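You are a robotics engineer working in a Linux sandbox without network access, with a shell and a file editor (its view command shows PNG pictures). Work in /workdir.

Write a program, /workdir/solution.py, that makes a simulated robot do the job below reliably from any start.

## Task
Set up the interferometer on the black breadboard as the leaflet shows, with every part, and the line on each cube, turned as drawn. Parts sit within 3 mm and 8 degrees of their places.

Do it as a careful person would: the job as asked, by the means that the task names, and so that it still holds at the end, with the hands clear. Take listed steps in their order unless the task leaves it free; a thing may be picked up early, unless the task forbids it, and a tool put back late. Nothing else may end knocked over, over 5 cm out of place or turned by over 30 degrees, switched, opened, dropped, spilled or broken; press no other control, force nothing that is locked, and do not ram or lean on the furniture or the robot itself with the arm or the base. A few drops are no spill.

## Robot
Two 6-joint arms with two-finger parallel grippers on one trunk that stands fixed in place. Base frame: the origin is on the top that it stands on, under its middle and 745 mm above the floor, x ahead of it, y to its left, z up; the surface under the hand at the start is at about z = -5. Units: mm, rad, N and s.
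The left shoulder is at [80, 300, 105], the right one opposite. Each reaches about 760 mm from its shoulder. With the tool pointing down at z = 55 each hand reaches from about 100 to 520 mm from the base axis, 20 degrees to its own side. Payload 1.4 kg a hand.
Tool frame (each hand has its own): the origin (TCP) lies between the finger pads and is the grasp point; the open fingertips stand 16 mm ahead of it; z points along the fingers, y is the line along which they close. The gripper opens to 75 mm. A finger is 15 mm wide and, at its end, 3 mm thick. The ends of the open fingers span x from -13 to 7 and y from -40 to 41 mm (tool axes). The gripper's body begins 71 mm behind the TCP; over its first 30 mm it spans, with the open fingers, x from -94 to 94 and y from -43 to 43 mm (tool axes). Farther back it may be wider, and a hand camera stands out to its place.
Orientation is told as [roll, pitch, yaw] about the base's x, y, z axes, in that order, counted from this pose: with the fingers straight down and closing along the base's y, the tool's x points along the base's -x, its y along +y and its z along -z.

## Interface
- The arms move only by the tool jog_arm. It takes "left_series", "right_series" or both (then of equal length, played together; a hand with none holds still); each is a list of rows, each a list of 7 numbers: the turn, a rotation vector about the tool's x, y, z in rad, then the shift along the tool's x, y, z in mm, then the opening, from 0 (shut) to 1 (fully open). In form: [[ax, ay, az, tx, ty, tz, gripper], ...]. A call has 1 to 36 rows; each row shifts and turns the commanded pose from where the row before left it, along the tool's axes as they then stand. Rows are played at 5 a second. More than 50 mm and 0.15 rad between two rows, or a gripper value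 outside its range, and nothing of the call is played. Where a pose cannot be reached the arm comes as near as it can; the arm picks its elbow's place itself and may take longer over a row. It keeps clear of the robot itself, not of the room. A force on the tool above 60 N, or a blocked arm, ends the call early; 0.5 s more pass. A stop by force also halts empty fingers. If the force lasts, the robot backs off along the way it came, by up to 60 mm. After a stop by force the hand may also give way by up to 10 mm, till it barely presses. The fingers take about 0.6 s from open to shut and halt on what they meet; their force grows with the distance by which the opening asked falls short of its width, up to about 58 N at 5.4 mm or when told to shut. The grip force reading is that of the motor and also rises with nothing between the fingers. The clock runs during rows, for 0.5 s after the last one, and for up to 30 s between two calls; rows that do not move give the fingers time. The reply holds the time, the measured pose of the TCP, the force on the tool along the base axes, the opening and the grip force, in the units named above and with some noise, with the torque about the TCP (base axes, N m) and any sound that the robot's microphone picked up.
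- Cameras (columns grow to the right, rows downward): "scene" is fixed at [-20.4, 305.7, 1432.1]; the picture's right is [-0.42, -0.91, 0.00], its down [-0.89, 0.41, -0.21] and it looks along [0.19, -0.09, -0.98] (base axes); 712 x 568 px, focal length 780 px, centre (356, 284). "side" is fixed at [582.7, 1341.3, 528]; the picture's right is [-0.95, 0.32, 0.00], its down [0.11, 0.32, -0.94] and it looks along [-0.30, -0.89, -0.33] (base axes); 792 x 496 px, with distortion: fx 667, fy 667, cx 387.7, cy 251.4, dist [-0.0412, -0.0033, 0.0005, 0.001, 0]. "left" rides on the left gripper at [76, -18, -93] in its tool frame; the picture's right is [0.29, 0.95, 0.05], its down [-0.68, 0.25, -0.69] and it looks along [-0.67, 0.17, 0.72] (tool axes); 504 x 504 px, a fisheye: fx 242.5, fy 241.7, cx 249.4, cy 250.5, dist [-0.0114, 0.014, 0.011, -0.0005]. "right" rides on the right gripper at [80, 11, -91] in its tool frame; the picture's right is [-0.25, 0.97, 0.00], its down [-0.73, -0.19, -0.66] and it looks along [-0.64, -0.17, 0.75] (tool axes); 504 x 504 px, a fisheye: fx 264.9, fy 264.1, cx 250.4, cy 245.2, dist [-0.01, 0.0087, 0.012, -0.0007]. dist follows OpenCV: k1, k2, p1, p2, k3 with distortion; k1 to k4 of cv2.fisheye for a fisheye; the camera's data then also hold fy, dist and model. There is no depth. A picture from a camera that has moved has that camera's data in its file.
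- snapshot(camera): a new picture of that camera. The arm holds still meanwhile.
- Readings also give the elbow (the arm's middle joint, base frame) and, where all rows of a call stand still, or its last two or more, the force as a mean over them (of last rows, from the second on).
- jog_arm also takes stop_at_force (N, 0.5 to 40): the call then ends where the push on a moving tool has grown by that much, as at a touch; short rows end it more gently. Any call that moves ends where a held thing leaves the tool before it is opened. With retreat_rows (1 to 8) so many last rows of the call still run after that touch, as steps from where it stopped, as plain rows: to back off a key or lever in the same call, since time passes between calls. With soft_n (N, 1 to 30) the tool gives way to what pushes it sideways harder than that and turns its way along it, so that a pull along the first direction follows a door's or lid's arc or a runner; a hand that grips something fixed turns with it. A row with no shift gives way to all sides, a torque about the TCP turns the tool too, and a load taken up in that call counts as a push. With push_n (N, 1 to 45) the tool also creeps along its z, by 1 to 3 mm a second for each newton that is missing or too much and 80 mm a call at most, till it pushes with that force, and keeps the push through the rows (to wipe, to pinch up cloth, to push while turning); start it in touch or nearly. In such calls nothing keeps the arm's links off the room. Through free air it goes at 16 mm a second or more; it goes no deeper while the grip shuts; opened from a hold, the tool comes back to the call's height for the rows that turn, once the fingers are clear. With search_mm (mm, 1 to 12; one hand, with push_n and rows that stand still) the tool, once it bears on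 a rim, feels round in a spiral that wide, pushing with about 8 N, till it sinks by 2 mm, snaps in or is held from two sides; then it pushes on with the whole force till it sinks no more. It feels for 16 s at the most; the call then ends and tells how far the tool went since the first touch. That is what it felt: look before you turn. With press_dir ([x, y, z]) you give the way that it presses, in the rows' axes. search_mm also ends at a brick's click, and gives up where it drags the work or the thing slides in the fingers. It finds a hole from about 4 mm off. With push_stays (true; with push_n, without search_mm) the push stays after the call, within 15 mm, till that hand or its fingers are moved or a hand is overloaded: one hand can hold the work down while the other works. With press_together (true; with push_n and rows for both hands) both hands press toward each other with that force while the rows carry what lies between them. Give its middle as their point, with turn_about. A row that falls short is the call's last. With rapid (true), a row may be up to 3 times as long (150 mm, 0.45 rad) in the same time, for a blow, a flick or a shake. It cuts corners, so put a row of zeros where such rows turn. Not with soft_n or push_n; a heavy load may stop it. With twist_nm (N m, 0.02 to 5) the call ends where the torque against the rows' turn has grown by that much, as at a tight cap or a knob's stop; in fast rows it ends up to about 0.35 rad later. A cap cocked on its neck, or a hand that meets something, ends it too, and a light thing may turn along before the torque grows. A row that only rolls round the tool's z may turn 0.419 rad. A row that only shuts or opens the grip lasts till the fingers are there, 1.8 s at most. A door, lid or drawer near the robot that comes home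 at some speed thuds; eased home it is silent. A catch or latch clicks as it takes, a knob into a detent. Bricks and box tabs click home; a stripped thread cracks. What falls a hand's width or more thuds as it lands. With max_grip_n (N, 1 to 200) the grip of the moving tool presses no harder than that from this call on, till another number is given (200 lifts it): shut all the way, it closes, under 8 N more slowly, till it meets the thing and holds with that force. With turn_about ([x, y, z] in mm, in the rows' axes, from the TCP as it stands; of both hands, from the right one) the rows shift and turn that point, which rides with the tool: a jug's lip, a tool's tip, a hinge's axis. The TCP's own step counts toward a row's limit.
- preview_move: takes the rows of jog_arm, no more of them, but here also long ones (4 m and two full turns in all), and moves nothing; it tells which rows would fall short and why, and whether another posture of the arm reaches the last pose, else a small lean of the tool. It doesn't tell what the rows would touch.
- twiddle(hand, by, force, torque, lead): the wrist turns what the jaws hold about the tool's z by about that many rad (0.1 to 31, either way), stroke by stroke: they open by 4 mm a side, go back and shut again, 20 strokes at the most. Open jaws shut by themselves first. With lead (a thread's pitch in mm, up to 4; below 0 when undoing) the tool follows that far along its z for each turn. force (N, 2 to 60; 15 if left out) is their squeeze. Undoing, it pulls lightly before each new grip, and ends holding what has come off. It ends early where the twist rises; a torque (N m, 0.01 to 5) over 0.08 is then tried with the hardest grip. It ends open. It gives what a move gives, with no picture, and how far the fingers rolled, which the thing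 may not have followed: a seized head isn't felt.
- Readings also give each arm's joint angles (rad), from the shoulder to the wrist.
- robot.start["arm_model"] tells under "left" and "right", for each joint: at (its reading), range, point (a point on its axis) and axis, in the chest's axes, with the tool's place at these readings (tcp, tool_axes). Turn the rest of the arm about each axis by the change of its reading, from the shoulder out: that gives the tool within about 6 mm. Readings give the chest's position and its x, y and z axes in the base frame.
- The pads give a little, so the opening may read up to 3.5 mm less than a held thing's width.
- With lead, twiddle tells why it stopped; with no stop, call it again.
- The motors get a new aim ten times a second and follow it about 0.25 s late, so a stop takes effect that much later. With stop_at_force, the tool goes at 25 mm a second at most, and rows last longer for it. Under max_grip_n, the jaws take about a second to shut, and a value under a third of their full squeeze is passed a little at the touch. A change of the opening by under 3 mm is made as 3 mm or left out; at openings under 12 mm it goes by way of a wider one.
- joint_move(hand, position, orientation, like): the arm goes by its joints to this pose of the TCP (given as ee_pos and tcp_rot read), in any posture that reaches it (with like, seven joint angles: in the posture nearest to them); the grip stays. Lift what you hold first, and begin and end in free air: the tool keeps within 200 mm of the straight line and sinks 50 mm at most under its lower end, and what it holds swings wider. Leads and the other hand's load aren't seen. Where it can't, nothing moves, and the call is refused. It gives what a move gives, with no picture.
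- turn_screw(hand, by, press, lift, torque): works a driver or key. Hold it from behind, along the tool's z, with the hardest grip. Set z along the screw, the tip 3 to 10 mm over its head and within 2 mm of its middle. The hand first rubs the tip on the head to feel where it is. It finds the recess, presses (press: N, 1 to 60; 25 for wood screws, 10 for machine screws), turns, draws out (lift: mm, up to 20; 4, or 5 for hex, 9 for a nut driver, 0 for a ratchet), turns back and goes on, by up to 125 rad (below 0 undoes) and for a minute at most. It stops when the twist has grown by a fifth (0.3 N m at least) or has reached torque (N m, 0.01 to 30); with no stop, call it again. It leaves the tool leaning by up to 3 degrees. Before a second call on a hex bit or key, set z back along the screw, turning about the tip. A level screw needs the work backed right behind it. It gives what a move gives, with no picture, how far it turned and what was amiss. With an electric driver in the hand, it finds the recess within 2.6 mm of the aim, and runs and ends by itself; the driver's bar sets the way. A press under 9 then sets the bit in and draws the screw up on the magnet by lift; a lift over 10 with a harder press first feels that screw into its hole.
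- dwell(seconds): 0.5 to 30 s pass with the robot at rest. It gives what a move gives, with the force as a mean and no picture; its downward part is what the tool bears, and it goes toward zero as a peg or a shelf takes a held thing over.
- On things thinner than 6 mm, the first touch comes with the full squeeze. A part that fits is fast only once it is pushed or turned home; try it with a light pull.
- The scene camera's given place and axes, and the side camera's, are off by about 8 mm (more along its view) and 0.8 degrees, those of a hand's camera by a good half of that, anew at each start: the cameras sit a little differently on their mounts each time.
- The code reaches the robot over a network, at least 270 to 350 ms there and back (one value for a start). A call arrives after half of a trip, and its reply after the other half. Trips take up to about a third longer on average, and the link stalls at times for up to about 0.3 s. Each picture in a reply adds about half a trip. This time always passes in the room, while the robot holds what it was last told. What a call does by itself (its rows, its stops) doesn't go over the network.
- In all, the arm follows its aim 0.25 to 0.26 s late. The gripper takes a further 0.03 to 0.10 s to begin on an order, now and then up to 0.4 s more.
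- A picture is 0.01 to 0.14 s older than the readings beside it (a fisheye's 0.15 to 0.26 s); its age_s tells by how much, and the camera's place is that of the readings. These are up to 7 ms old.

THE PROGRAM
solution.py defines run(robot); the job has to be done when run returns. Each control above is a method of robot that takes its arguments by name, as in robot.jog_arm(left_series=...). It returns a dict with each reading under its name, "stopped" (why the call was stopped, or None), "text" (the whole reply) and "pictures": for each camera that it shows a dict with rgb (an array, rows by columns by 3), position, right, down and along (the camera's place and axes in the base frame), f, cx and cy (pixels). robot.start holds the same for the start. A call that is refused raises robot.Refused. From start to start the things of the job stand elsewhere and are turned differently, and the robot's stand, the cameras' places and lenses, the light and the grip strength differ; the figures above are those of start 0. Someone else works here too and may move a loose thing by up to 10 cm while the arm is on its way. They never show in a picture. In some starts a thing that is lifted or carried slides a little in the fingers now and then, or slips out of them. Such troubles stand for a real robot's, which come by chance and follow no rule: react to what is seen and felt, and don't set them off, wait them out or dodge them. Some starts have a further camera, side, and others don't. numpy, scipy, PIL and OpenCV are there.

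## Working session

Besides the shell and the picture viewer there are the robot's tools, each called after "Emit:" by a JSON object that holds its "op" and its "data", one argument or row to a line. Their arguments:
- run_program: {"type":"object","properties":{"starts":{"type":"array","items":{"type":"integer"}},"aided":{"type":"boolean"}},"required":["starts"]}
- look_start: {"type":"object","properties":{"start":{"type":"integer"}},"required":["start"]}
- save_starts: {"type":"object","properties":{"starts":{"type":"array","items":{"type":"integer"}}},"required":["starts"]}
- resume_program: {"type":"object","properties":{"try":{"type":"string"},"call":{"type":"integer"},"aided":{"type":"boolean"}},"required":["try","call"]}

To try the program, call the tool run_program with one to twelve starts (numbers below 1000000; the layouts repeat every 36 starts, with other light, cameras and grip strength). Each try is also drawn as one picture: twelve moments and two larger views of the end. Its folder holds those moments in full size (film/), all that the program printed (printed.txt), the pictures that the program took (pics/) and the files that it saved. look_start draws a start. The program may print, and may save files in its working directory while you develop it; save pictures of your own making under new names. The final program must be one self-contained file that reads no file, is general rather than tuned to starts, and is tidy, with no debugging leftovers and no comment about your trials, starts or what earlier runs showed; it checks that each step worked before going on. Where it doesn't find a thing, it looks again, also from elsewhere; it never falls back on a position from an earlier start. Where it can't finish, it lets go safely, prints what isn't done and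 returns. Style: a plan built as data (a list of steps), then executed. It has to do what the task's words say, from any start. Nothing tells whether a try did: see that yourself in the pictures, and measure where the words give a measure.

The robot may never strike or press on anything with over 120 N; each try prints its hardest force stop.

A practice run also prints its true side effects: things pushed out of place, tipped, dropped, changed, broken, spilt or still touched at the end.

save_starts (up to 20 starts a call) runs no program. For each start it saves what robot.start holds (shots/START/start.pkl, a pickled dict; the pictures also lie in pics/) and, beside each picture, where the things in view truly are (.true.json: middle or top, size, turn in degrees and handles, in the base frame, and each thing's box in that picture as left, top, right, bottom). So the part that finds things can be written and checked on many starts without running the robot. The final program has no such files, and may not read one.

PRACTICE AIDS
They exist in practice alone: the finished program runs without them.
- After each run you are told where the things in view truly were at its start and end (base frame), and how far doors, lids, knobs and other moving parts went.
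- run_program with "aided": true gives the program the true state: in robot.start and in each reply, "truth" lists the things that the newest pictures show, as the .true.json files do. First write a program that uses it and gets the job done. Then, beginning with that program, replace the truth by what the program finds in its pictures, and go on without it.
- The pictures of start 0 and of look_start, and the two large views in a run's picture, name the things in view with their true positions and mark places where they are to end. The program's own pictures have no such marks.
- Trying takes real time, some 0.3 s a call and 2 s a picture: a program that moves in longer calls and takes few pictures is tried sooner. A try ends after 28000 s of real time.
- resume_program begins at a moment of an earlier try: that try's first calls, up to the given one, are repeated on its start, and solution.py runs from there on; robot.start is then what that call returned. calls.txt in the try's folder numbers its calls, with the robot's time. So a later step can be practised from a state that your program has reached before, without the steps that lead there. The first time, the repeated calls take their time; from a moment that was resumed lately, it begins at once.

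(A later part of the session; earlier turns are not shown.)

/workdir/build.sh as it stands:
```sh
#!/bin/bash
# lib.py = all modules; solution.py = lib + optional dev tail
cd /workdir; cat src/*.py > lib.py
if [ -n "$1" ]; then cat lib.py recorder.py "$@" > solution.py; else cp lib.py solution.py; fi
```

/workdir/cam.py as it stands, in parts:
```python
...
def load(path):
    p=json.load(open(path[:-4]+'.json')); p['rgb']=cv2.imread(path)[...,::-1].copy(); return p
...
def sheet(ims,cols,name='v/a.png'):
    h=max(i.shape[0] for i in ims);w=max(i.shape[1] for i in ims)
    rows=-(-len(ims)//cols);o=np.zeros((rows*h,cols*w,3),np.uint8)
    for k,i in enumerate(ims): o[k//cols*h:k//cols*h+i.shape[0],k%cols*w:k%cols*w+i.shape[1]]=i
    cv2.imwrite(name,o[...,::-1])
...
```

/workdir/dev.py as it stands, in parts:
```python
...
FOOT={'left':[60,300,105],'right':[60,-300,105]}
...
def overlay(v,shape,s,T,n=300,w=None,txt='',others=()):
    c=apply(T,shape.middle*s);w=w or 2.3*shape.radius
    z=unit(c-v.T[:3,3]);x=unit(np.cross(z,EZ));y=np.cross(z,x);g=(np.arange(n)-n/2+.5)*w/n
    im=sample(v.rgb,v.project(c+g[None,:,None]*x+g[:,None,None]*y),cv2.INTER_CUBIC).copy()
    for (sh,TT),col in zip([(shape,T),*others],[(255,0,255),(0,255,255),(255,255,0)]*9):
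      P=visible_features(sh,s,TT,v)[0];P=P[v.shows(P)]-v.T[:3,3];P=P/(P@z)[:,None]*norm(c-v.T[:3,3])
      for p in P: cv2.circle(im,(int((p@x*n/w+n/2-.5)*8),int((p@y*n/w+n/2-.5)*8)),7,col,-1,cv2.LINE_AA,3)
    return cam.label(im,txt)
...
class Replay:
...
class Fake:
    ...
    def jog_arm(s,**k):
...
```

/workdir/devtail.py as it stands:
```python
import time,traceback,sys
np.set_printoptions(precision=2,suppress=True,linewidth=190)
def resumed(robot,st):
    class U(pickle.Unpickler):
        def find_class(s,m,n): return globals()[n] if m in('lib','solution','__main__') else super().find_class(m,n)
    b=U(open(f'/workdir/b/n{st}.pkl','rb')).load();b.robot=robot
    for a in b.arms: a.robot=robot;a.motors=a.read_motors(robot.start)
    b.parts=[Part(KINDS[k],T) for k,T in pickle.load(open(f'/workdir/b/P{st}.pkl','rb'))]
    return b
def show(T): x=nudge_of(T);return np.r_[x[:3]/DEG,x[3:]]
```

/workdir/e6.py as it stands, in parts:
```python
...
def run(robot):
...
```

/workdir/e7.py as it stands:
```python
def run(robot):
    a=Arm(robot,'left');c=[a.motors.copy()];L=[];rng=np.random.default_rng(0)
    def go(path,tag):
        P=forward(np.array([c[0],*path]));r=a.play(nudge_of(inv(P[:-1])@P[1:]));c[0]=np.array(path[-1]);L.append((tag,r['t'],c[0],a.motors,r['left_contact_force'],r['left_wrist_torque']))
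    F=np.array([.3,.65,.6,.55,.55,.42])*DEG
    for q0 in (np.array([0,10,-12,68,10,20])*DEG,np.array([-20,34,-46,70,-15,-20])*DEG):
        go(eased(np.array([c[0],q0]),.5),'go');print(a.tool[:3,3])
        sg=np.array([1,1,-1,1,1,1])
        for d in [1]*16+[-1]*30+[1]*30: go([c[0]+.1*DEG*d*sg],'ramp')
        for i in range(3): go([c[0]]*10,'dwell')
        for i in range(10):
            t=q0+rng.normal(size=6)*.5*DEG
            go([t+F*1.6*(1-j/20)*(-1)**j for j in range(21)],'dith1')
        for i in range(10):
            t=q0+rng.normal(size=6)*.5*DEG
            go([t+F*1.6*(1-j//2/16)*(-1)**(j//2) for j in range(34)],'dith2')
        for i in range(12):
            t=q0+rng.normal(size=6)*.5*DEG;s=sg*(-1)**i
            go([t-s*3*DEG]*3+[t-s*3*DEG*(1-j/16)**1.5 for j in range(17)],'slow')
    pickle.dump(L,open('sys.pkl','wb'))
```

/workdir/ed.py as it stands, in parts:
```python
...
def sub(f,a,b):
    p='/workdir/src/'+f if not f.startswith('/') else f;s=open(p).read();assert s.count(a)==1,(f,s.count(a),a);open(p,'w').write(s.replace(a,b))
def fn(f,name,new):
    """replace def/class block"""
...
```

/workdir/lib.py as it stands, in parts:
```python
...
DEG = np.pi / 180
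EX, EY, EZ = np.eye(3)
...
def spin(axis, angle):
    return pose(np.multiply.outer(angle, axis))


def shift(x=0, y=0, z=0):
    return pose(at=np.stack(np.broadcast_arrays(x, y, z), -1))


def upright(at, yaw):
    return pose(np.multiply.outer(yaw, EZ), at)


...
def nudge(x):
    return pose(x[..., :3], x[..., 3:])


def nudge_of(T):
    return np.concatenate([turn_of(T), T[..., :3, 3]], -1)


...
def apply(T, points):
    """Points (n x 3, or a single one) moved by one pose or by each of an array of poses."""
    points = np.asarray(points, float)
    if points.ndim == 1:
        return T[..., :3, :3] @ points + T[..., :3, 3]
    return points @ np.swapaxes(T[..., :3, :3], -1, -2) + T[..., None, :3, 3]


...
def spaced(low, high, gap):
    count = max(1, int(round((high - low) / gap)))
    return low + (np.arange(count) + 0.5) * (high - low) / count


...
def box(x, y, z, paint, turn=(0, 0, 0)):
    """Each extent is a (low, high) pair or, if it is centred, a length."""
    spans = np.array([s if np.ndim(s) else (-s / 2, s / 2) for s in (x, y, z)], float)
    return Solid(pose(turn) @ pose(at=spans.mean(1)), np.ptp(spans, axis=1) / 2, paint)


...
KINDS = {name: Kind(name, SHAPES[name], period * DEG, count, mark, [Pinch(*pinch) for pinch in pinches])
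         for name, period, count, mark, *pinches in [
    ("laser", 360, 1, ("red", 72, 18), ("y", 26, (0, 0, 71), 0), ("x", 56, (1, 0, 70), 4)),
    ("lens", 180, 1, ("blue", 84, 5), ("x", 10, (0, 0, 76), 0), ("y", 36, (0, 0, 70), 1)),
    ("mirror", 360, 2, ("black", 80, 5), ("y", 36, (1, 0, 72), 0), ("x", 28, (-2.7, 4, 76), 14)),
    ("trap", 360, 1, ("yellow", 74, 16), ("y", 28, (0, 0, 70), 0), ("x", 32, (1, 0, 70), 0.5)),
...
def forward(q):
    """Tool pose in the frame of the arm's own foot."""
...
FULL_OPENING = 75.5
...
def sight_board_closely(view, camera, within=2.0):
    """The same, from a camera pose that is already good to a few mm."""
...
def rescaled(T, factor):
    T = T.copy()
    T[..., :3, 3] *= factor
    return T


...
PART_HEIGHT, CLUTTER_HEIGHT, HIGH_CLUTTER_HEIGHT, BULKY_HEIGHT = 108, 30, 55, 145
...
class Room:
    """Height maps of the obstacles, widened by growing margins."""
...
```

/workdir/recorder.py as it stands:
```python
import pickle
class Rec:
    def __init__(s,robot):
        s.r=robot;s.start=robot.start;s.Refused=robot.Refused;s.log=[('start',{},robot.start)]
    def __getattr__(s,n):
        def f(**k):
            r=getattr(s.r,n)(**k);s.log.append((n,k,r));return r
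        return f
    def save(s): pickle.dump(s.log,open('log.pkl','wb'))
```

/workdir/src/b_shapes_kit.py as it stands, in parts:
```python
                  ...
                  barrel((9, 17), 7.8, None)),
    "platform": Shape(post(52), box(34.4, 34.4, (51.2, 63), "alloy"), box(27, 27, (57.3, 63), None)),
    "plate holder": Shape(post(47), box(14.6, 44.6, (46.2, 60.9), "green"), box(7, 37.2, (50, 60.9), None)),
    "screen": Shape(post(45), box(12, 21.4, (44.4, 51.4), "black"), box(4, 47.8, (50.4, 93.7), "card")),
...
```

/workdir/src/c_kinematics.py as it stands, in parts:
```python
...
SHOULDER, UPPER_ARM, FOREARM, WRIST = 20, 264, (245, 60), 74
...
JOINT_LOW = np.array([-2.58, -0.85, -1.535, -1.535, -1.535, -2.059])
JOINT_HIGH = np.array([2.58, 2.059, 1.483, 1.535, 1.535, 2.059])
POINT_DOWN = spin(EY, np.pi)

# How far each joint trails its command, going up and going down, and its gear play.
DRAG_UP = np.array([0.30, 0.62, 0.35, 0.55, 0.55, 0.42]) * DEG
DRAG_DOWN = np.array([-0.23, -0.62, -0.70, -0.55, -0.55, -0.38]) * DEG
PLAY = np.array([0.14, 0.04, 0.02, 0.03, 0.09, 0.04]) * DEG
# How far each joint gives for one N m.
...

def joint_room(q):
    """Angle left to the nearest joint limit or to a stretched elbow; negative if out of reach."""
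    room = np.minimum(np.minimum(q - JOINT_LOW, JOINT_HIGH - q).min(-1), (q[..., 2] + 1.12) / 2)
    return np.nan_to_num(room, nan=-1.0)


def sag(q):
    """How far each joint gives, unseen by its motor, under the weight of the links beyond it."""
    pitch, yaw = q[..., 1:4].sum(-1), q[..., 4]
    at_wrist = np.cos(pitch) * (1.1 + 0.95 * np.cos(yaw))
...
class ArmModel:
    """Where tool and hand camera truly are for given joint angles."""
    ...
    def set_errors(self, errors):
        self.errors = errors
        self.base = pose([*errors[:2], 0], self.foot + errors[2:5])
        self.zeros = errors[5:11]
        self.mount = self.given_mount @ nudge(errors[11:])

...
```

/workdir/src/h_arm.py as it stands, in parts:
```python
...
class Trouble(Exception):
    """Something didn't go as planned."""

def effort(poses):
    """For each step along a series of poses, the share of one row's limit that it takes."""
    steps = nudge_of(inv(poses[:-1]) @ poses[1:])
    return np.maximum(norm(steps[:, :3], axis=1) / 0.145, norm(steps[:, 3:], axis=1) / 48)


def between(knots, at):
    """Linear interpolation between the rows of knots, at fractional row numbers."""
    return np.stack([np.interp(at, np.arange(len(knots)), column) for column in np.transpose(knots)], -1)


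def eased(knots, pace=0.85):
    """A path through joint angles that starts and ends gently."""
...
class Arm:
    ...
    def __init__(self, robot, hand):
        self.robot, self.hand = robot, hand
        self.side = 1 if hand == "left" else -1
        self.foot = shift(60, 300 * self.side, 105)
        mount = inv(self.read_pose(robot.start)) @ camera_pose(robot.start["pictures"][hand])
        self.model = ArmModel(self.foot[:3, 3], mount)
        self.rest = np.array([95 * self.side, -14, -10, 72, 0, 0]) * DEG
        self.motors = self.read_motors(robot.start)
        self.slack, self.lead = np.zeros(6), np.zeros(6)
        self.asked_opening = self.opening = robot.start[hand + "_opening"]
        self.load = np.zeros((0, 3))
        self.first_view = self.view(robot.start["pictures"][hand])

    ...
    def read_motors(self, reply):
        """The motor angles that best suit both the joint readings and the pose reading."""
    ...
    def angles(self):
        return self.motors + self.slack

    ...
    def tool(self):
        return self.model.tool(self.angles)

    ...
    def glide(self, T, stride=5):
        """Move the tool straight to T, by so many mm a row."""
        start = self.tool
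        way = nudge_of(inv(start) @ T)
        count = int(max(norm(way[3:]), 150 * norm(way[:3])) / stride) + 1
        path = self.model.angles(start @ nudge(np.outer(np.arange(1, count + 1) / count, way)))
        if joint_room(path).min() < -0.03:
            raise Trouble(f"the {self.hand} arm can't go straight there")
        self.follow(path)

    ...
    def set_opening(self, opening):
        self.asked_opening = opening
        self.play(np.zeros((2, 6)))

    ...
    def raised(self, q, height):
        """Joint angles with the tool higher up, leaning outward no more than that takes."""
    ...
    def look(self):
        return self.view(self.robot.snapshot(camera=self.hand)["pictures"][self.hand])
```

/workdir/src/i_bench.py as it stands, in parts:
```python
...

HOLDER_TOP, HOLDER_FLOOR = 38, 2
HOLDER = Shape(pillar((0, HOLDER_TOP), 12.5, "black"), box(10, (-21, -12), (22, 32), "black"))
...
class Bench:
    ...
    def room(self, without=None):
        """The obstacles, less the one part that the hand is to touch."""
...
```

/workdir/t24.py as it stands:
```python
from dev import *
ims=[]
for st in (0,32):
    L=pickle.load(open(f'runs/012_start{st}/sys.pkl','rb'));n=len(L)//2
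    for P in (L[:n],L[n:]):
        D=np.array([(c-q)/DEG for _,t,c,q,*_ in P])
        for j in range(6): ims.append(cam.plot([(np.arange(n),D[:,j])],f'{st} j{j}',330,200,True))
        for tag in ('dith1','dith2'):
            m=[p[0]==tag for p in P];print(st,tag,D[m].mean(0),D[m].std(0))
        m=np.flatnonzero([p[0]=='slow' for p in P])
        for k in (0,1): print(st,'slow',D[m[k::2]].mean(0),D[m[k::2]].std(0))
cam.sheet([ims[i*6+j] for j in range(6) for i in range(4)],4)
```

View /workdir/v/a.png

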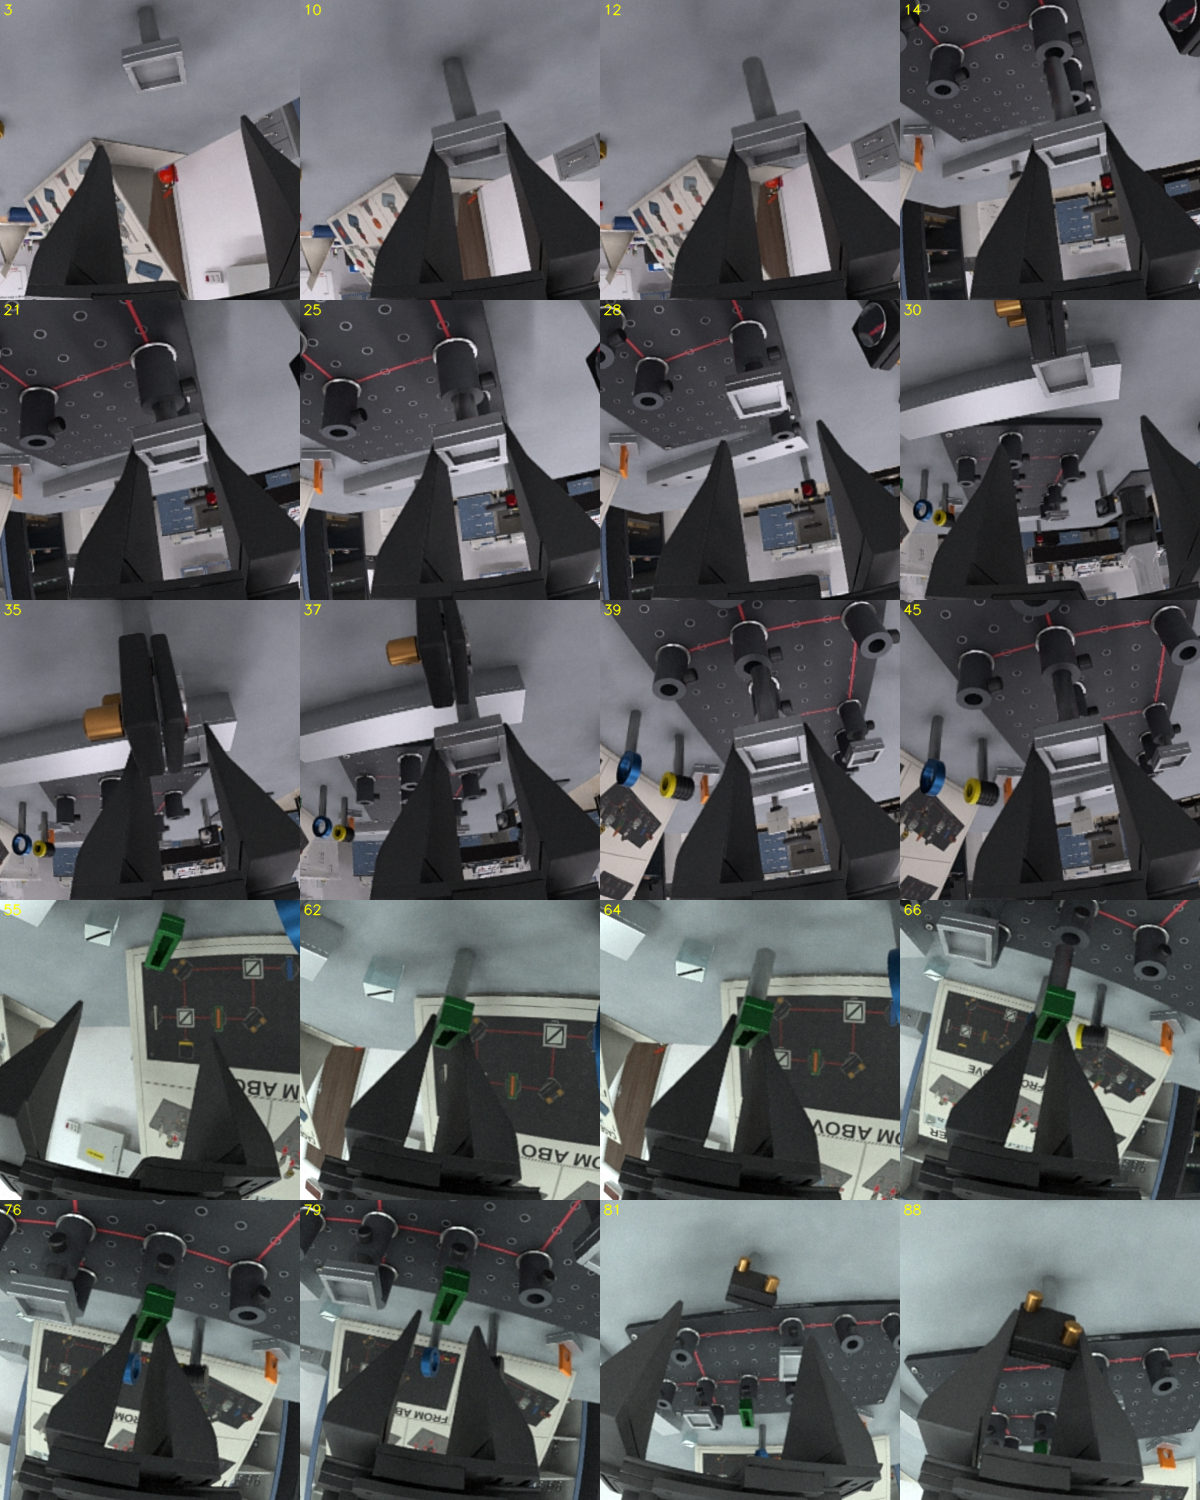

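```bash
cd /workdir && sed -i 's/go(\[t-s\*3\*DEG\]\*3+/go([t,t-s*1.5*DEG]+[t-s*3*DEG]*2+/' e7.py && ./build.sh e7.py && sed -i 's/012_start/013_start/' t24.py
```

```text
(no output)
```

Emit:
{"op": "run_program", "data": {
  "starts": [0,32],
  "aided": true
}}

```text
start 0: the program ran to its end; ended at 562 s after 224 calls; force stops 0; side effects: none; picture: runs/013_start0/film.png
truly, at the start (base frame, mm): diode laser middle [268.0, 536.0, 36.0], turned 94.0 degrees; expander lens middle [470.0, 130.0, 37.0], turned -161.0 degrees; cube platform middle [497.0, -151.0, 26.0], turned 132.0 degrees; cube platform middle [284.0, -136.0, 26.0], turned -161.0 degrees; steering mirror middle [167.0, 180.0, 37.0], turned 60.0 degrees; steering mirror middle [306.0, -189.0, 37.0], turned -80.0 degrees; phase plate holder middle [492.0, 46.0, 25.0], turned -45.0 degrees; fringe screen middle [388.0, 422.0, 44.0], turned 23.0 degrees; beam trap middle [453.0, 194.0, 36.0], turned 28.0 degrees; beam splitter cube middle [487.0, -21.0, 7.0], turned 43.0 degrees; beam splitter cube middle [78.0, -156.0, 7.0], turned -151.0 degrees; phase plate middle [474.0, 304.0, 22.0], turned -128.0 degrees; objective cell middle [400.0, -350.0, 4.0], turned -133.0 degrees; phase plate stand middle [474.0, 304.0, 3.0], turned 52.0 degrees; target cell middle [313.0, -263.0, 4.0], turned -77.0 degrees; post stand middle [388.0, 422.0, 9.0], turned -83.0 degrees
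truly, at the end (base frame, mm): diode laser middle [268.0, 536.0, 36.0], turned 94.0 degrees; expander lens middle [470.0, 130.0, 37.0], turned -161.0 degrees; cube platform middle [497.0, -151.0, 26.0], turned 132.0 degrees; cube platform middle [284.0, -136.0, 26.0], turned -161.0 degrees; steering mirror middle [167.0, 180.0, 37.0], turned 60.0 degrees; steering mirror middle [306.0, -189.0, 37.0], turned -80.0 degrees; phase plate holder middle [492.0, 46.0, 25.0], turned -45.0 degrees; fringe screen middle [388.0, 422.0, 44.0], turned 23.0 degrees; beam trap middle [453.0, 194.0, 36.0], turned 28.0 degrees; beam splitter cube middle [487.0, -21.0, 7.0], turned 43.0 degrees; beam splitter cube middle [78.0, -156.0, 7.0], turned -151.0 degrees; phase plate middle [474.0, 304.0, 22.0], turned -128.0 degrees; objective cell middle [400.0, -350.0, 4.0], turned -133.0 degrees; target cell middle [313.0, -263.0, 4.0], turned -77.0 degrees; cage rod middle [316.0, -461.0, 61.0], turned -113.0 degrees; cage rod middle [276.0, -444.0, 61.0], turned -113.0 degrees
[424.95786871 338.81512792 191.46372361]
[494.39587178  86.70331454 210.6258447 ]

start 32: the program ran to its end; ended at 557 s after 224 calls; force stops 0; side effects: none; picture: runs/013_start32/film.png
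truly, at the start (base frame, mm): diode laser middle [474.0, 201.0, 32.0], turned -33.0 degrees; cube platform middle [399.0, -201.0, 22.0], turned 129.0 degrees; cube platform middle [335.0, -40.0, 22.0], turned 37.0 degrees; steering mirror middle [281.0, -158.0, 34.0], turned -159.0 degrees; steering mirror middle [134.0, -24.0, 34.0], turned -169.0 degrees; phase plate holder middle [528.0, 298.0, 21.0], turned -113.0 degrees; fringe screen middle [406.0, 389.0, 41.0], turned 81.0 degrees; beam trap middle [475.0, 255.0, 32.0], turned -83.0 degrees; beam splitter cube middle [474.0, -148.0, 4.0], turned 103.0 degrees; beam splitter cube middle [482.0, 42.0, 4.0], turned 9.0 degrees; phase plate middle [666.0, 460.0, 19.0], turned -12.0 degrees; objective cell middle [418.0, -307.0, 1.0], turned -146.0 degrees; target cell middle [329.0, -296.0, 1.0], turned -117.0 degrees; cage rod middle [367.0, -415.0, 65.0], turned -93.0 degrees; cage rod middle [415.0, -418.0, 65.0], turned -93.0 degrees; post stand middle [406.0, 389.0, 5.0], turned -95.0 degrees
truly, at the end (base frame, mm): diode laser middle [474.0, 201.0, 32.0], turned -33.0 degrees; expander lens middle [131.0, 384.0, 34.0], turned 81.0 degrees; cube platform middle [399.0, -201.0, 22.0], turned 129.0 degrees; cube platform middle [335.0, -40.0, 22.0], turned 37.0 degrees; steering mirror middle [281.0, -158.0, 34.0], turned -159.0 degrees; steering mirror middle [134.0, -24.0, 34.0], turned -169.0 degrees; phase plate holder middle [528.0, 298.0, 21.0], turned -113.0 degrees; fringe screen middle [406.0, 389.0, 41.0], turned 81.0 degrees; beam trap middle [475.0, 255.0, 32.0], turned -83.0 degrees; beam splitter cube middle [474.0, -148.0, 4.0], turned 103.0 degrees; beam splitter cube middle [482.0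, 42.0, 4.0], turned 9.0 degrees; phase plate middle [666.0, 460.0, 19.0], turned -12.0 degrees; objective cell middle [418.0, -307.0, 1.0], turned -146.0 degrees; target cell middle [329.0, -296.0, 1.0], turned -117.0 degrees; cage rod middle [367.0, -415.0, 65.0], turned -93.0 degrees; cage rod middle [415.0, -418.0, 65.0], turned -93.0 degrees
[423.85310599 339.42007075 190.55199915]
[492.26951565  87.22498283 209.0889372 ]
```

```bash
cd /workdir && rm v/a.png; python3 t24.py
```

```text
0 dith1 [-0.06 -0.28  0.47 -0.37  0.03 -0.03] [0.05 0.11 0.15 0.06 0.05 0.1 ]
0 dith2 [-0.01 -0.4   0.63 -0.48 -0.   -0.06] [0.05 0.1  0.08 0.04 0.07 0.1 ]
0 slow [ 0.32  0.31 -0.01  0.16  0.57  0.27] [0.07 0.05 0.09 0.08 0.09 0.08]
0 slow [-0.22 -1.06  0.96 -0.87 -0.58 -0.43] [0.08 0.09 0.12 0.09 0.11 0.15]
0 dith1 [ 0.06 -1.15  1.98 -1.   -0.08  0.03] [0.08 0.19 0.45 0.25 0.06 0.08]
0 dith2 [ 0.07 -1.31  2.17 -1.14 -0.09  0.07] [0.05 0.15 0.5  0.25 0.12 0.09]
0 slow [ 0.37 -0.62  2.24 -1.03  0.48  0.43] [0.03 0.18 0.32 0.28 0.13 0.08]
0 slow [-0.17 -2.33  3.   -1.68 -0.59 -0.44] [0.03 0.19 0.46 0.31 0.13 0.1 ]
32 dith1 [-0.03 -0.13  0.23 -0.34 -0.05 -0.  ] [0.07 0.16 0.24 0.24 0.07 0.13]
32 dith2 [ 0.02 -0.5   0.48 -0.33 -0.18 -0.03] [0.09 0.14 0.25 0.16 0.1  0.13]
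32 slow [ 0.27  0.38 -0.21  0.29  0.46  0.24] [0.14 0.15 0.25 0.21 0.16 0.12]
32 slow [-0.09 -0.95  0.8  -0.95 -0.84 -0.34] [0.07 0.17 0.21 0.19 0.11 0.06]
32 dith1 [ 0.11 -1.06  1.55 -0.79 -0.13 -0.  ] [0.08 0.33 0.76 0.37 0.09 0.07]
32 dith2 [ 0.07 -1.06  1.57 -0.75 -0.11  0.06] [0.08 0.25 0.69 0.39 0.1  0.09]
32 slow [ 0.37 -0.88  2.61 -1.2   0.47  0.37] [0.1  0.27 0.43 0.28 0.13 0.1 ]
32 slow [-0.14 -2.07  2.25 -1.55 -0.73 -0.38] [0.05 0.27 0.4  0.31 0.04 0.06]
```

View /workdir/v/a.png

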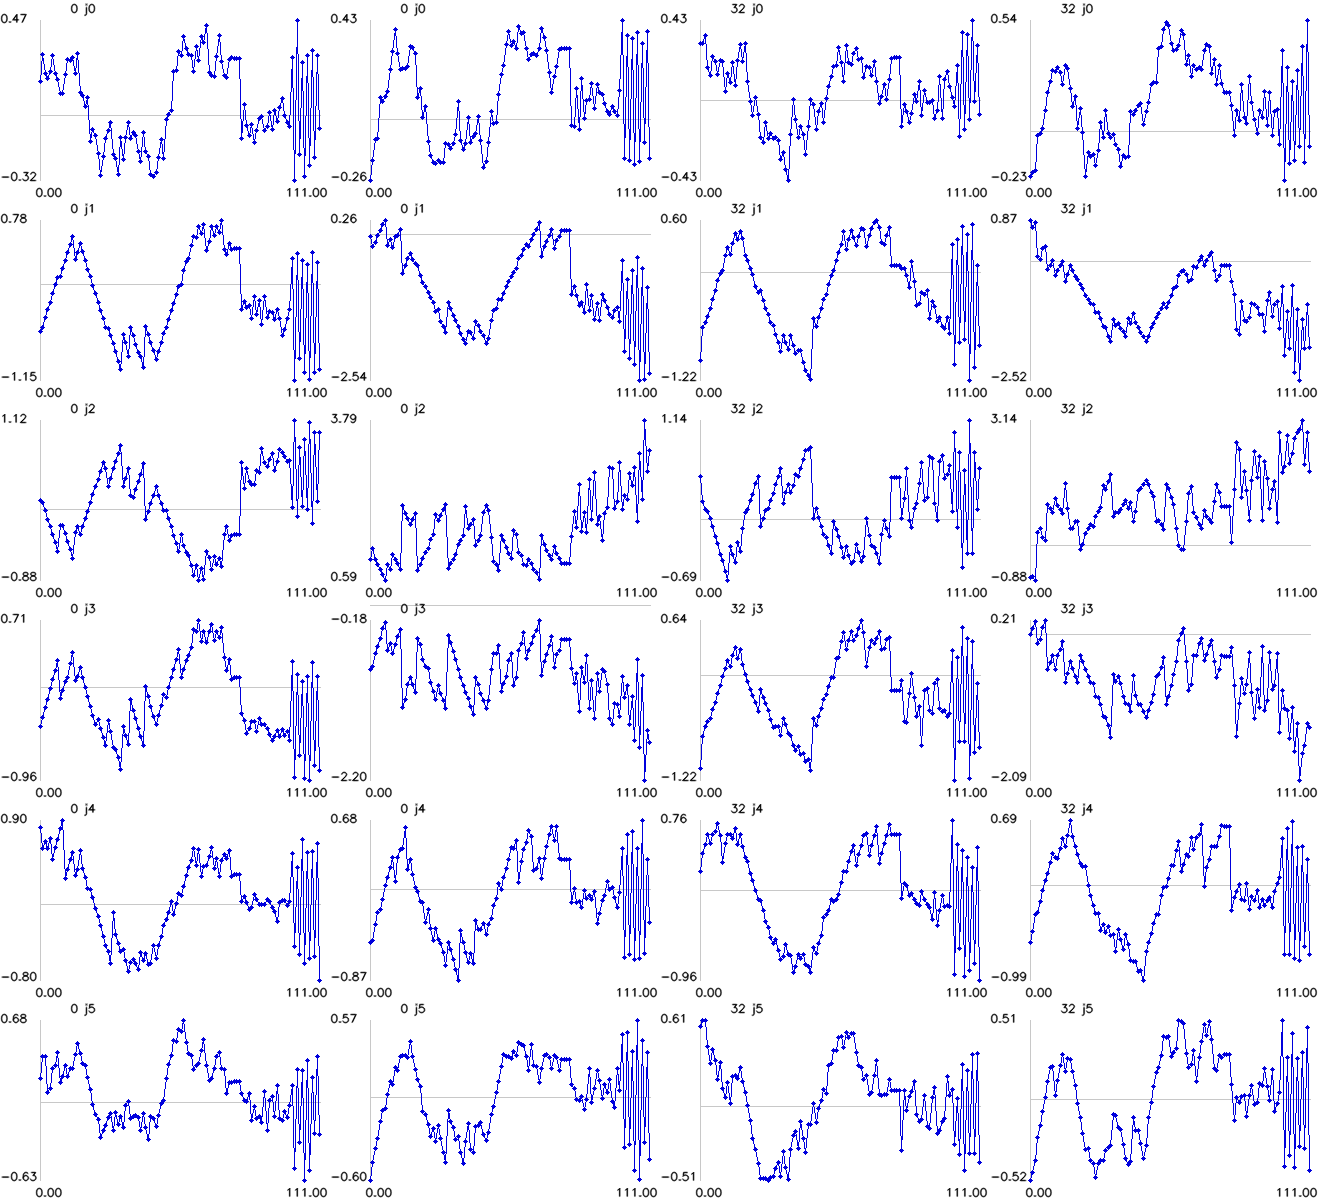

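```bash
cd /workdir && cat > t25.py <<'EOF'
from dev import *
for st in (0,32):
    L=pickle.load(open(f'runs/013_start{st}/sys.pkl','rb'));n=len(L)//2
    for P in (L[:n],L[n:]):
        D=np.array([apply(spin(EZ,-c[0]),apply(forward(q),[0,0,70])-apply(forward(c),[0,0,70])) for _,t,c,q,*_ in P])
        for tag in ('dith1','dith2'):
            m=[p[0]==tag for p in P];print(st,tag,D[m].mean(0),D[m].std(0))
        m=np.flatnonzero([p[0]=='slow' for p in P])
        for k in (0,1): print(st,'slow',D[m[k::2]].mean(0),D[m[k::2]].std(0))
    if st==0:
        P=L[n:];Q=np.array([p[3] for p in P])/DEG;C=np.array([p[2] for p in P]);print((np.diff(Q,axis=0)[28:76]*100).round().astype(int).T)
        P=L[:n];Q=np.array([p[3] for p in P])/DEG;print((np.diff(Q,axis=0)[28:76]*100).round().astype(int).T)
        print(show:=nudge_of(inv(forward(C[30]))@forward(C[31])))
EOF
python3 - <<'EOF'
import numpy as np
exec(open('/workdir/t25.py').read().replace('for st in','np.set_printoptions(linewidth=250)\nfor st in',1))
EOF
```

```text
0 dith1 [0.04 0.31 0.28] [0.68 0.4  0.85]
0 dith2 [0.26 0.13 0.27] [0.41 0.42 0.66]
0 slow [ 1.07 -4.7   1.67] [0.36 0.26 0.29]
0 slow [-0.43  4.2  -2.08] [0.39 0.46 0.31]
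0 dith1 [ 1.87 -0.25 -0.22] [0.32 0.62 1.6 ]
0 dith2 [ 1.9  -0.37 -0.71] [0.6  0.37 1.95]
0 slow [ 1.2  -5.55  6.67] [0.42 0.35 0.89]
0 slow [ 3.15  4.14 -6.47] [0.26 0.62 1.07]
[[ -10  -18  -10   -8  -12  -14  -24    7   -6  -13  -21    1  -12  -12  -17    1    2  -13    2   -3   15    9   -2    1    6    1    4   16    8   13    0   13   10   17   15    8   10   11    7    2   14   16   20   19    3    6    2   10]
 [  -1   -1  -61    0    2    0    0    3    0   -3  -30   -8    1  -41   -2    1   -4    4    1  -20   -9    8   -6    9    0   -2    1    1    3    3   -6    4   -1    2   13   -2    1    2   -2   69   -7    0    0   -1   44   -4    3   -1]
 [  -1   -1  139    0    1    0   -9    1    0  -48   55    2    0   63   -1    1  -36   -4    0   43   37   -3    3  -81    0    5    2    0  -68   -2   28   -6    9   -9  -21   -1    1   -4    3  -98    9    1   -1   -1  -37    4    1    0]
 [  -1    0 -102   -1    1    0    3    0    0   -1   -2    0   -1  -56   -1    1    0    0    0  -30  -10    9    0   68    0    0  -10    1   51   -1  -24    2   -5   43    1    1    0    2   -3   80   -7    1   -2   -1   49   -6    5   -4]
 [  -1    2  -32   -3   -1    0    0  -58    2    0    0  -19    1  -52   -1  -11  -15    1    0    4   -3    4   -5   16   -2    1    1   -1   11    2   50  -10   -2    2   -1   15   43    8    0   30  -10   -1   -2    2   24   -4   41   11]
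 [   1   -3  -48   -2   -5   -1  -13    2   -1  -26  -23    9   -8  -29  -11  -12   -1   -6    5   -3    4   -1    2   -1    1   11   10   12    4   13    1   11   11   18   21   -9   25   11   21    0    0    9   13   18    0   12   20    1]]
[[  6  -8  -2 -28   1 -21 -17  -2 -13  -8  -2  -5 -24  -1  -7  -1  -9 -12   3   1  19  -9   7   8  -9   9   1  12   0  16  13  11  18  -3  17  -2  13   2  33  11  11   0   0  23  17  11   1   9]
 [  0   0   1   0 -52   0   8 -46   0   0   1  -5   2 -59   0   0   0   1   0   0  -1   3   0   0   1   0   0   8  -7   0   6  -6   0  11  -3  19  -1  42  -2  -7  21  -1  16  -5  45  16  -3  18]
 [ -3   2   0   0  61   0  -3  44  13   0   0   2  -4  79   0   0   0  -1   0   0  -1 -10   0   0   1   0   0 -30   3  -1  -6   3   2 -22   8 -24   4 -46  -2   4 -25  -1 -17   0 -50 -20   8 -16]
 [  6  -8  -1   2 -55  -1   0 -57   1  -1   0  -1   0 -71   0   0   0  -1   0   0  -2  13   0   0   1   0   0  39   1   1   6   1  -9  12  -2  33  -1  22  -2   3  27   0  17  -1  41  24  -2  31]
 [-64  13  -1  -1 -12   1   2 -20 -13  -5  -3 -28  -2 -17   1 -11 -29   4  -4   0  -2   4   2  -1  23  -2   0  12   0  -1   1   2  -2  28  -7  39  -1   9   0   1  32   0  28  -7   4  15   0  38]
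 [  4 -25  -1 -16   0 -28 -13   4 -12 -11  -9   1 -24   2   0 -29  -8  -4   1   0   8  -8  -1   2  -2  10   0  12   0  28  19  12  21   7   8   0   0  32  22   9   2   0   7  22  11  30   0  10]]
[ 0.   -0.    0.    0.29 -1.26 -0.2 ]
32 dith1 [-0.83  0.43  0.02] [0.66 0.51 1.16]
32 dith2 [ 0.44  0.6  -0.8 ] [0.42 0.7  1.3 ]
32 slow [ 0.86 -3.93  1.28] [0.51 0.46 0.65]
32 slow [-1.53  4.27 -2.23] [0.42 0.52 0.57]
32 dith1 [ 1.57 -0.48 -1.63] [0.91 0.66 2.89]
32 dith2 [ 1.82 -0.24 -1.47] [0.51 0.69 2.67]
32 slow [ 1.65 -5.44  6.29] [0.65 0.59 1.01]
32 slow [ 1.48  4.36 -8.62] [0.9  0.49 0.66]
```

```bash
cd /workdir
cat > t26.py <<'EOF'
from dev import *
import lib
exec(open('recorder.py').read());exec(open('devtail.py').read());exec(open('e6.py').read())
Rec.save=lambda s:0
old=inhand;O=[]
def inhand(b,part,arm,grip,board=False):
    lk=arm.look;V=[];arm.look=lambda:(V.append(lk()),V[-1])[1]
    g=old(b,part,arm,grip,board);del arm.look;O.append((part.kind.name,b.size,V[0],arm.tool,grip,g,arm.opening));return g
import io,contextlib
with contextlib.redirect_stdout(io.StringIO()): run(Replay('011_start0'))
pickle.dump(O,open('b/inhand.pkl','wb'))
EOF
python3 t26.py && python3 - <<'EOF'
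from dev import *
O=pickle.load(open('b/inhand.pkl','rb'))
ims=[]
for i in (0,1,2,7,11,12,15):
    k,s,v,T,g0,g,op=O[i];ims.append(overlay(v,KINDS[k].shape,s,T@g,400,txt=i))
k,s,v,T,g0,g,op=O[11];v.rgb=np.uint8(v.rgb*.7+(1-v.valid[...,None])*[60,0,0]);ims.append(overlay(v,KINDS[k].shape,s,T@g,400))
k,s,v,T,g0,g,op=O[1];v.rgb=np.uint8(v.rgb*.7+(1-v.valid[...,None])*[60,0,0]);ims.append(overlay(v,KINDS[k].shape,s,T@g,400))
cam.sheet(ims,3)
EOF
```

```text
(no output)
```

View /workdir/v/a.png

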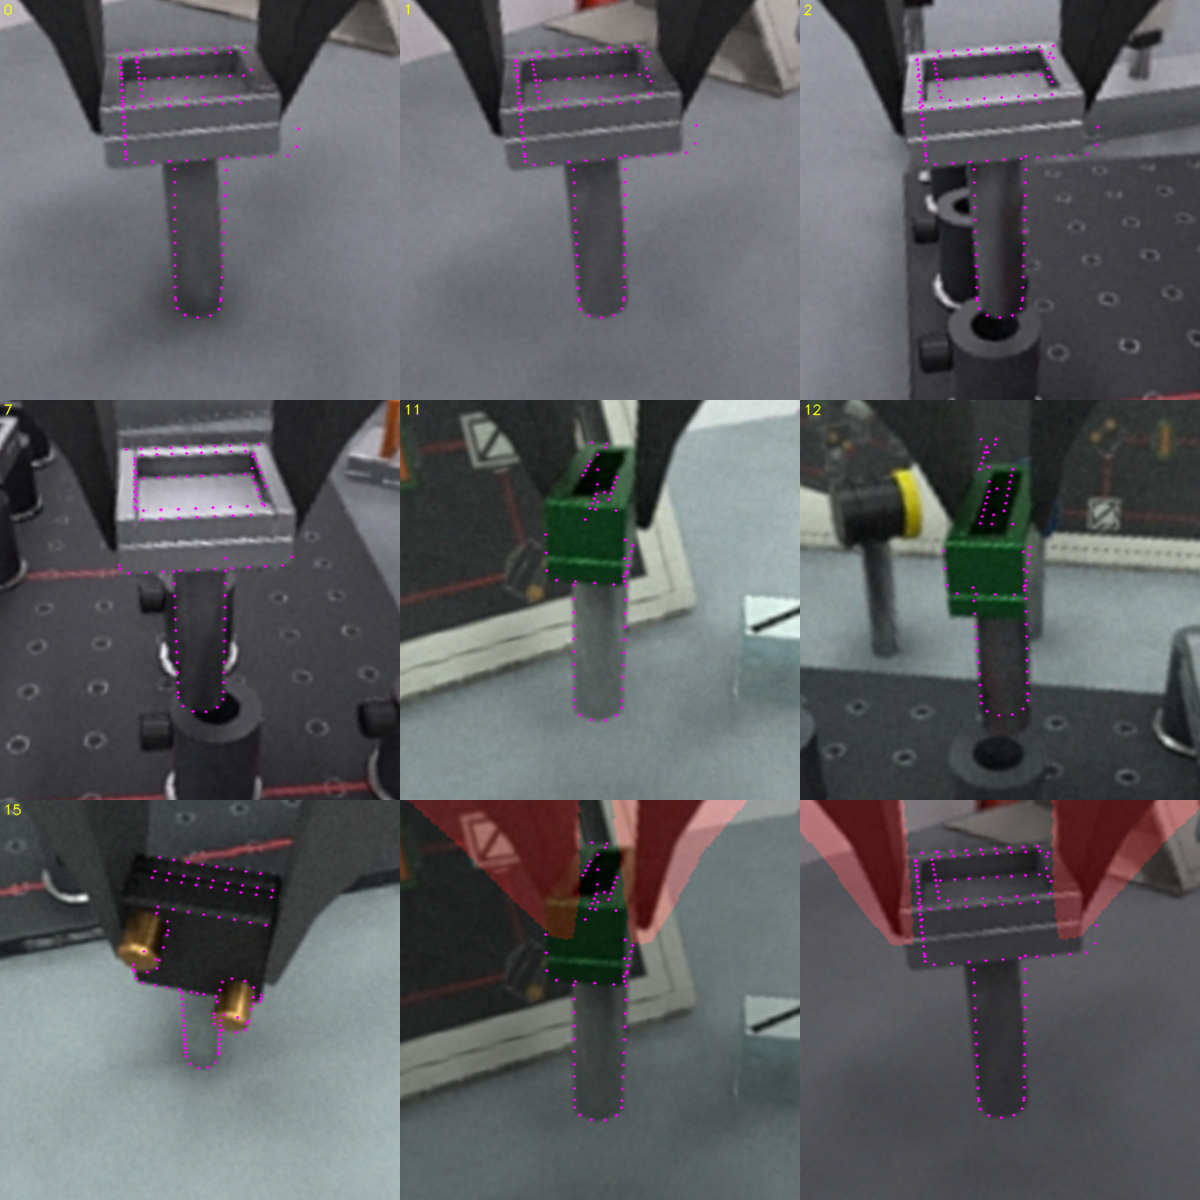

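```bash
cd /workdir && cp -r src src_010 && python3 - <<'EOF'
from ed import *
sub('b_shapes_kit.py','box(34.4, 34.4, (51.2, 63), "alloy"), box(27, 27, (57.3, 63), None)),','box(34.4, 34.4, (51.2, 57.3), "alloy"),\n                      box(34.4, 34.4, (57.3, 63), "alloy"), box(27, 27, (57.3, 63), None)),')
sub('b_shapes_kit.py','box(14.6, 44.6, (46.2, 60.9), "green"), box(7, 37.2, (50, 60.9), None)),','box(14.6, 44.6, (46.2, 50), "green"),\n                          box(14.6, 44.6, (50, 60.9), "green"), box(7, 37.2, (50, 60.9), None)),')
sub('i_bench.py','HOLDER_FLOOR = 38, 2','HOLDER_FLOOR = 38, 4')
sub('c_kinematics.py','''# How far each joint trails its command, going up and going down, and its gear play.
DRAG_UP = np.array([0.30, 0.62, 0.35, 0.55, 0.55, 0.42]) * DEG
DRAG_DOWN = np.array([-0.23, -0.62, -0.70, -0.55, -0.55, -0.38]) * DEG
''','''# How far friction makes each joint trail its command, and its gear play.
DRAG = np.array([0.28, 0.66, 0.52, 0.53, 0.56, 0.38]) * DEG
''')
fn('c_kinematics.py','joint_room','''
def joint_room(q):
    """Angle left to a joint limit, a stretched elbow or a wrist over the foot; negative if out of reach."""
    forearm = q[..., 1] + q[..., 2]
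    out = (SHOULDER + UPPER_ARM * np.sin(q[..., 1]) + FOREARM[0] * np.cos(forearm) + FOREARM[1] * np.sin(forearm)
           + WRIST * np.cos(forearm + q[..., 3]))
    limits = np.minimum(q - JOINT_LOW, JOINT_HIGH - q).min(-1)
    return np.nan_to_num(np.min([limits, (q[..., 2] + 1.15) / 2, (out - 80) / 300], 0), nan=-1.0)
''')
sub('h_arm.py','''        self.motors = self.read_motors(robot.start)
        self.slack, self.lead = np.zeros(6), np.zeros(6)
''','''        self.command = self.motors = self.read_motors(robot.start)
        self.slack, self.lead = np.zeros(6), np.zeros(6)
''')
fn('h_arm.py','play','''
    def rows(self, commands):
        """The series that takes the commanded pose through these joint angles, at the asked opening."""
        poses = forward(np.array([self.command, *commands]))
        grip = float(np.clip(self.asked_opening / FULL_OPENING, 0, 1))
        return {self.hand + "_series": [[*map(float, step), grip] for step in nudge_of(inv(poses[:-1]) @ poses[1:])]}

    def play(self, commands, **options):
        """Command these joint angles, one to a row; returns why the call ended early, if it did."""
        reply = self.robot.jog_arm(**self.rows(commands), **options)
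        motors = self.read_motors(reply)
        self.slack = np.clip(self.slack - (motors - self.motors), -PLAY, PLAY)
        self.motors, self.opening = motors, reply[self.hand + "_opening"]
        ended = reply["stopped"] or ("out of reach" if "out of reach" in reply["text"] else None)
        self.command = motors if ended else commands[-1]
        return ended

    def can_follow(self, path):
        """Whether the robot finds this path clear of itself."""
        rows = self.rows(path[::-(len(path) // 36 + 1)][::-1])
        return "would fall short" not in self.robot.preview_move(**rows)["text"]
''')
fn('h_arm.py','follow','''
    def follow(self, path, shiver=()):
        """Go through these joint angles, with the command leading each joint by its friction.

        A shiver at the end, of dying amplitudes, frees the joints so that they rest where they are told to.
        """
        commands, self.lead = [self.command], np.clip(self.command - self.angles, -DRAG - PLAY, DRAG + PLAY)
        for q, step in zip(path, np.diff([self.angles, *path], axis=0)):
            self.lead = np.clip(self.lead + 8 * step, -DRAG - PLAY, DRAG + PLAY)
            pieces = int(1.05 * effort(forward(np.array([commands[-1], q + self.lead])))[0]) + 1
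            commands += list(np.linspace(commands[-1], q + self.lead, pieces + 1)[1:])
        for amplitude in shiver:
            self.lead = amplitude * DRAG * [1, 1, -1, 1, -1, 1]
            commands.append(path[-1] + self.lead)
        commands = np.array(commands[1:] + commands[-1:])
        for chunk in np.array_split(commands, -(-len(commands) // 36)):
            ended = self.play(chunk)
            if ended:
                raise Trouble(f"the {self.hand} arm was stopped: {ended}")
        if len(shiver):
            self.slack = np.zeros(6)

    def trim(self, share=1.0):
        """In free air, what remains between command and reading is an offset to allow for."""
        self.command = self.command + share * (self.angles + self.lead - self.command)
''')
fn('h_arm.py','glide','''
    def glide(self, T, stride=5, shiver=()):
        """Move the tool straight to T, by so many mm a row."""
        start = self.tool
        way = nudge_of(inv(start) @ T)
        count = int(max(norm(way[3:]), 150 * norm(way[:3])) / stride) + 1
        path = self.model.angles(start @ nudge(np.outer(np.arange(1, count + 1) / count, way)))
        if joint_room(path).min() < -0.03:
            raise Trouble(f"the {self.hand} arm can't go straight there")
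        self.follow(path, shiver)
''')
fn('h_arm.py','settle','')
sub('h_arm.py','self.play(np.zeros((2, 6)))','self.play([self.command] * 2)')
fn('h_arm.py','travel','''
    def way_price(self, room, knots):
        steps = effort(self.model.tool(knots))
        path = between(knots, np.concatenate([i + spaced(0, 1, 0.4 / (n + 0.1)) for i, n in enumerate(steps)]))
        tools = self.model.tool(path)
        low = apply(tools, np.vstack([16 * EZ, self.load]))[1:, :, 2].min(1) < room.table + PART_HEIGHT + 10
        risk = self.risk(room, path)[1:] + Room.BLOCKED * (joint_room(path[1:]) < 0)
        return ((1 + 3 * risk) @ effort(tools) + 0.15 * low @ norm(np.diff(tools[:, :2, 3], axis=0), axis=1)
                + Room.BLOCKED * (risk.max() >= Room.BLOCKED))

    def travel(self, room, goal, onward=()):
        """Go to the joint angles by the least risky way over the obstacles, if it can go onward from there."""
        rises, falls = ([self.raised(q, height) for height in (0, 30, 60, 100, 140, 190)] for q in (self.angles, goal))
        for swing, bend in ((0.5, 0.5), (0.4, 1), (0.6, 0), (0, 1), (1, 0)):
            share = np.array([swing] + [bend] * 5)
            ways = [np.array(rises[:up + 1] + [rises[up] + share * (falls[down] - rises[up])] + falls[down::-1])
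                    for up, down in itertools.product(range(6), repeat=2)]
            prices = [self.way_price(room, knots) for knots in ways]
            path = eased(ways[np.argmin(prices)])
            if min(prices) < Room.BLOCKED and self.can_follow([*path, *onward]):
                self.follow(path)
                self.trim(0.5)
                return
        raise NoWay(f"the {self.hand} arm has no clear way")
''')
sub('h_arm.py','''def effort(poses):''','''class NoWay(Trouble):
    """A move was given up before it began."""


def effort(poses):''')
s=open('devtail.py').read().replace('a.motors=a.read_motors(robot.start)','a.motors=a.read_motors(robot.start);a.command=a.angles+a.lead');open('devtail.py','w').write(s)
EOF
cat > e8.py <<'EOF'
def run(robot):
    robot=Rec(robot);L=[]
    try:
        b=resumed(robot,0);a=b.arms[0];rng=np.random.default_rng(1);room=b.room();a.asked_opening=75
        a.travel(room,a.rest);print(robot.log[1][2]);a.trim()
        S1=[(1.8-.12*j)*(-1)**j for j in range(10)]+[0];S2=[(1.8-.15*(j//2))*(-1)**(j//2) for j in range(16)]+[0]
        def rec(tag,T,pic=False):
            C=None
            if pic:
                v=a.look();s=sight_board_closely(v,rescaled(inv(b.board)@v.T,1/b.size),4)
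                if s: C=b.board@rescaled(s.camera,b.size)@inv(a.model.mount)
            L.append((tag,T,a.tool,C,a.motors,a.command,a.slack))
        for i in range(12):
            while 1:
                T=b.board@shift(rng.uniform(-150,160),rng.uniform(-75,20),125);d=T[:2,3]-a.foot[:2,3]
                T=upright(T[:3,3],np.arctan2(d[1],d[0])+rng.uniform(-1,1))@POINT_DOWN@spin(EY,rng.uniform(-.7,0))
                if min(joint_room(a.model.angles(shift(z=np.array([0,35]))@T)))>.06 and a.risk(room,a.model.angles(T))<1: break
            for tag,S in (('lead',()),('S1',S1),('S2',S2)):
                a.travel(room,a.raised(a.model.angles(T),55)+np.r_[rng.normal()*.03,0,0,0,rng.normal(size=2)*.05])
                a.glide(shift(z=30)@T,8);a.glide(T,4,S);rec(tag,T,True)
                if S:
                    for k in (1,2): a.trim(1/k);a.glide(T,4,S);rec(tag+f'_{k}',T,k==2)
                    a.glide(shift(z=-5)@T,1.5);rec(tag+'down',shift(z=-5)@T)
    except Exception: print(traceback.format_exc())
    pickle.dump((L,a.model.errors,a.model.given_mount),open('sys.pkl','wb'))
EOF
./build.sh devtail.py e8.py
cat > t27.py <<'EOF'
from dev import *
import sys
L,E,M=pickle.load(open(f'runs/{sys.argv[1]}/sys.pkl','rb'));m=ArmModel(FOOT['left'],M);m.set_errors(E)
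for tag in dict.fromkeys(l[0] for l in L):
    P=[l for l in L if l[0]==tag]
    def err(l,k,j=1): p=apply(inv(l[1]),l[1][:3,3]-70*EZ);return apply(spin(EZ,-l[4][0]),apply(l[k],p)-apply(l[j],p))
    e=np.array([err(l,2) for l in P]);s=f'{tag:7} {len(P)} read {e.mean(0)} {e.std(0)}'
    Q=[l for l in P if l[3] is not None]
    if Q:
        e=np.array([err(l,3) for l in Q]);d=np.array([err(l,3,2) for l in Q]);s+=f' seen {e.mean(0)} {e.std(0)} seen-read {d.mean(0)} {d.std(0)}'
    print(s)
EOF
```

```text
(no output)
```

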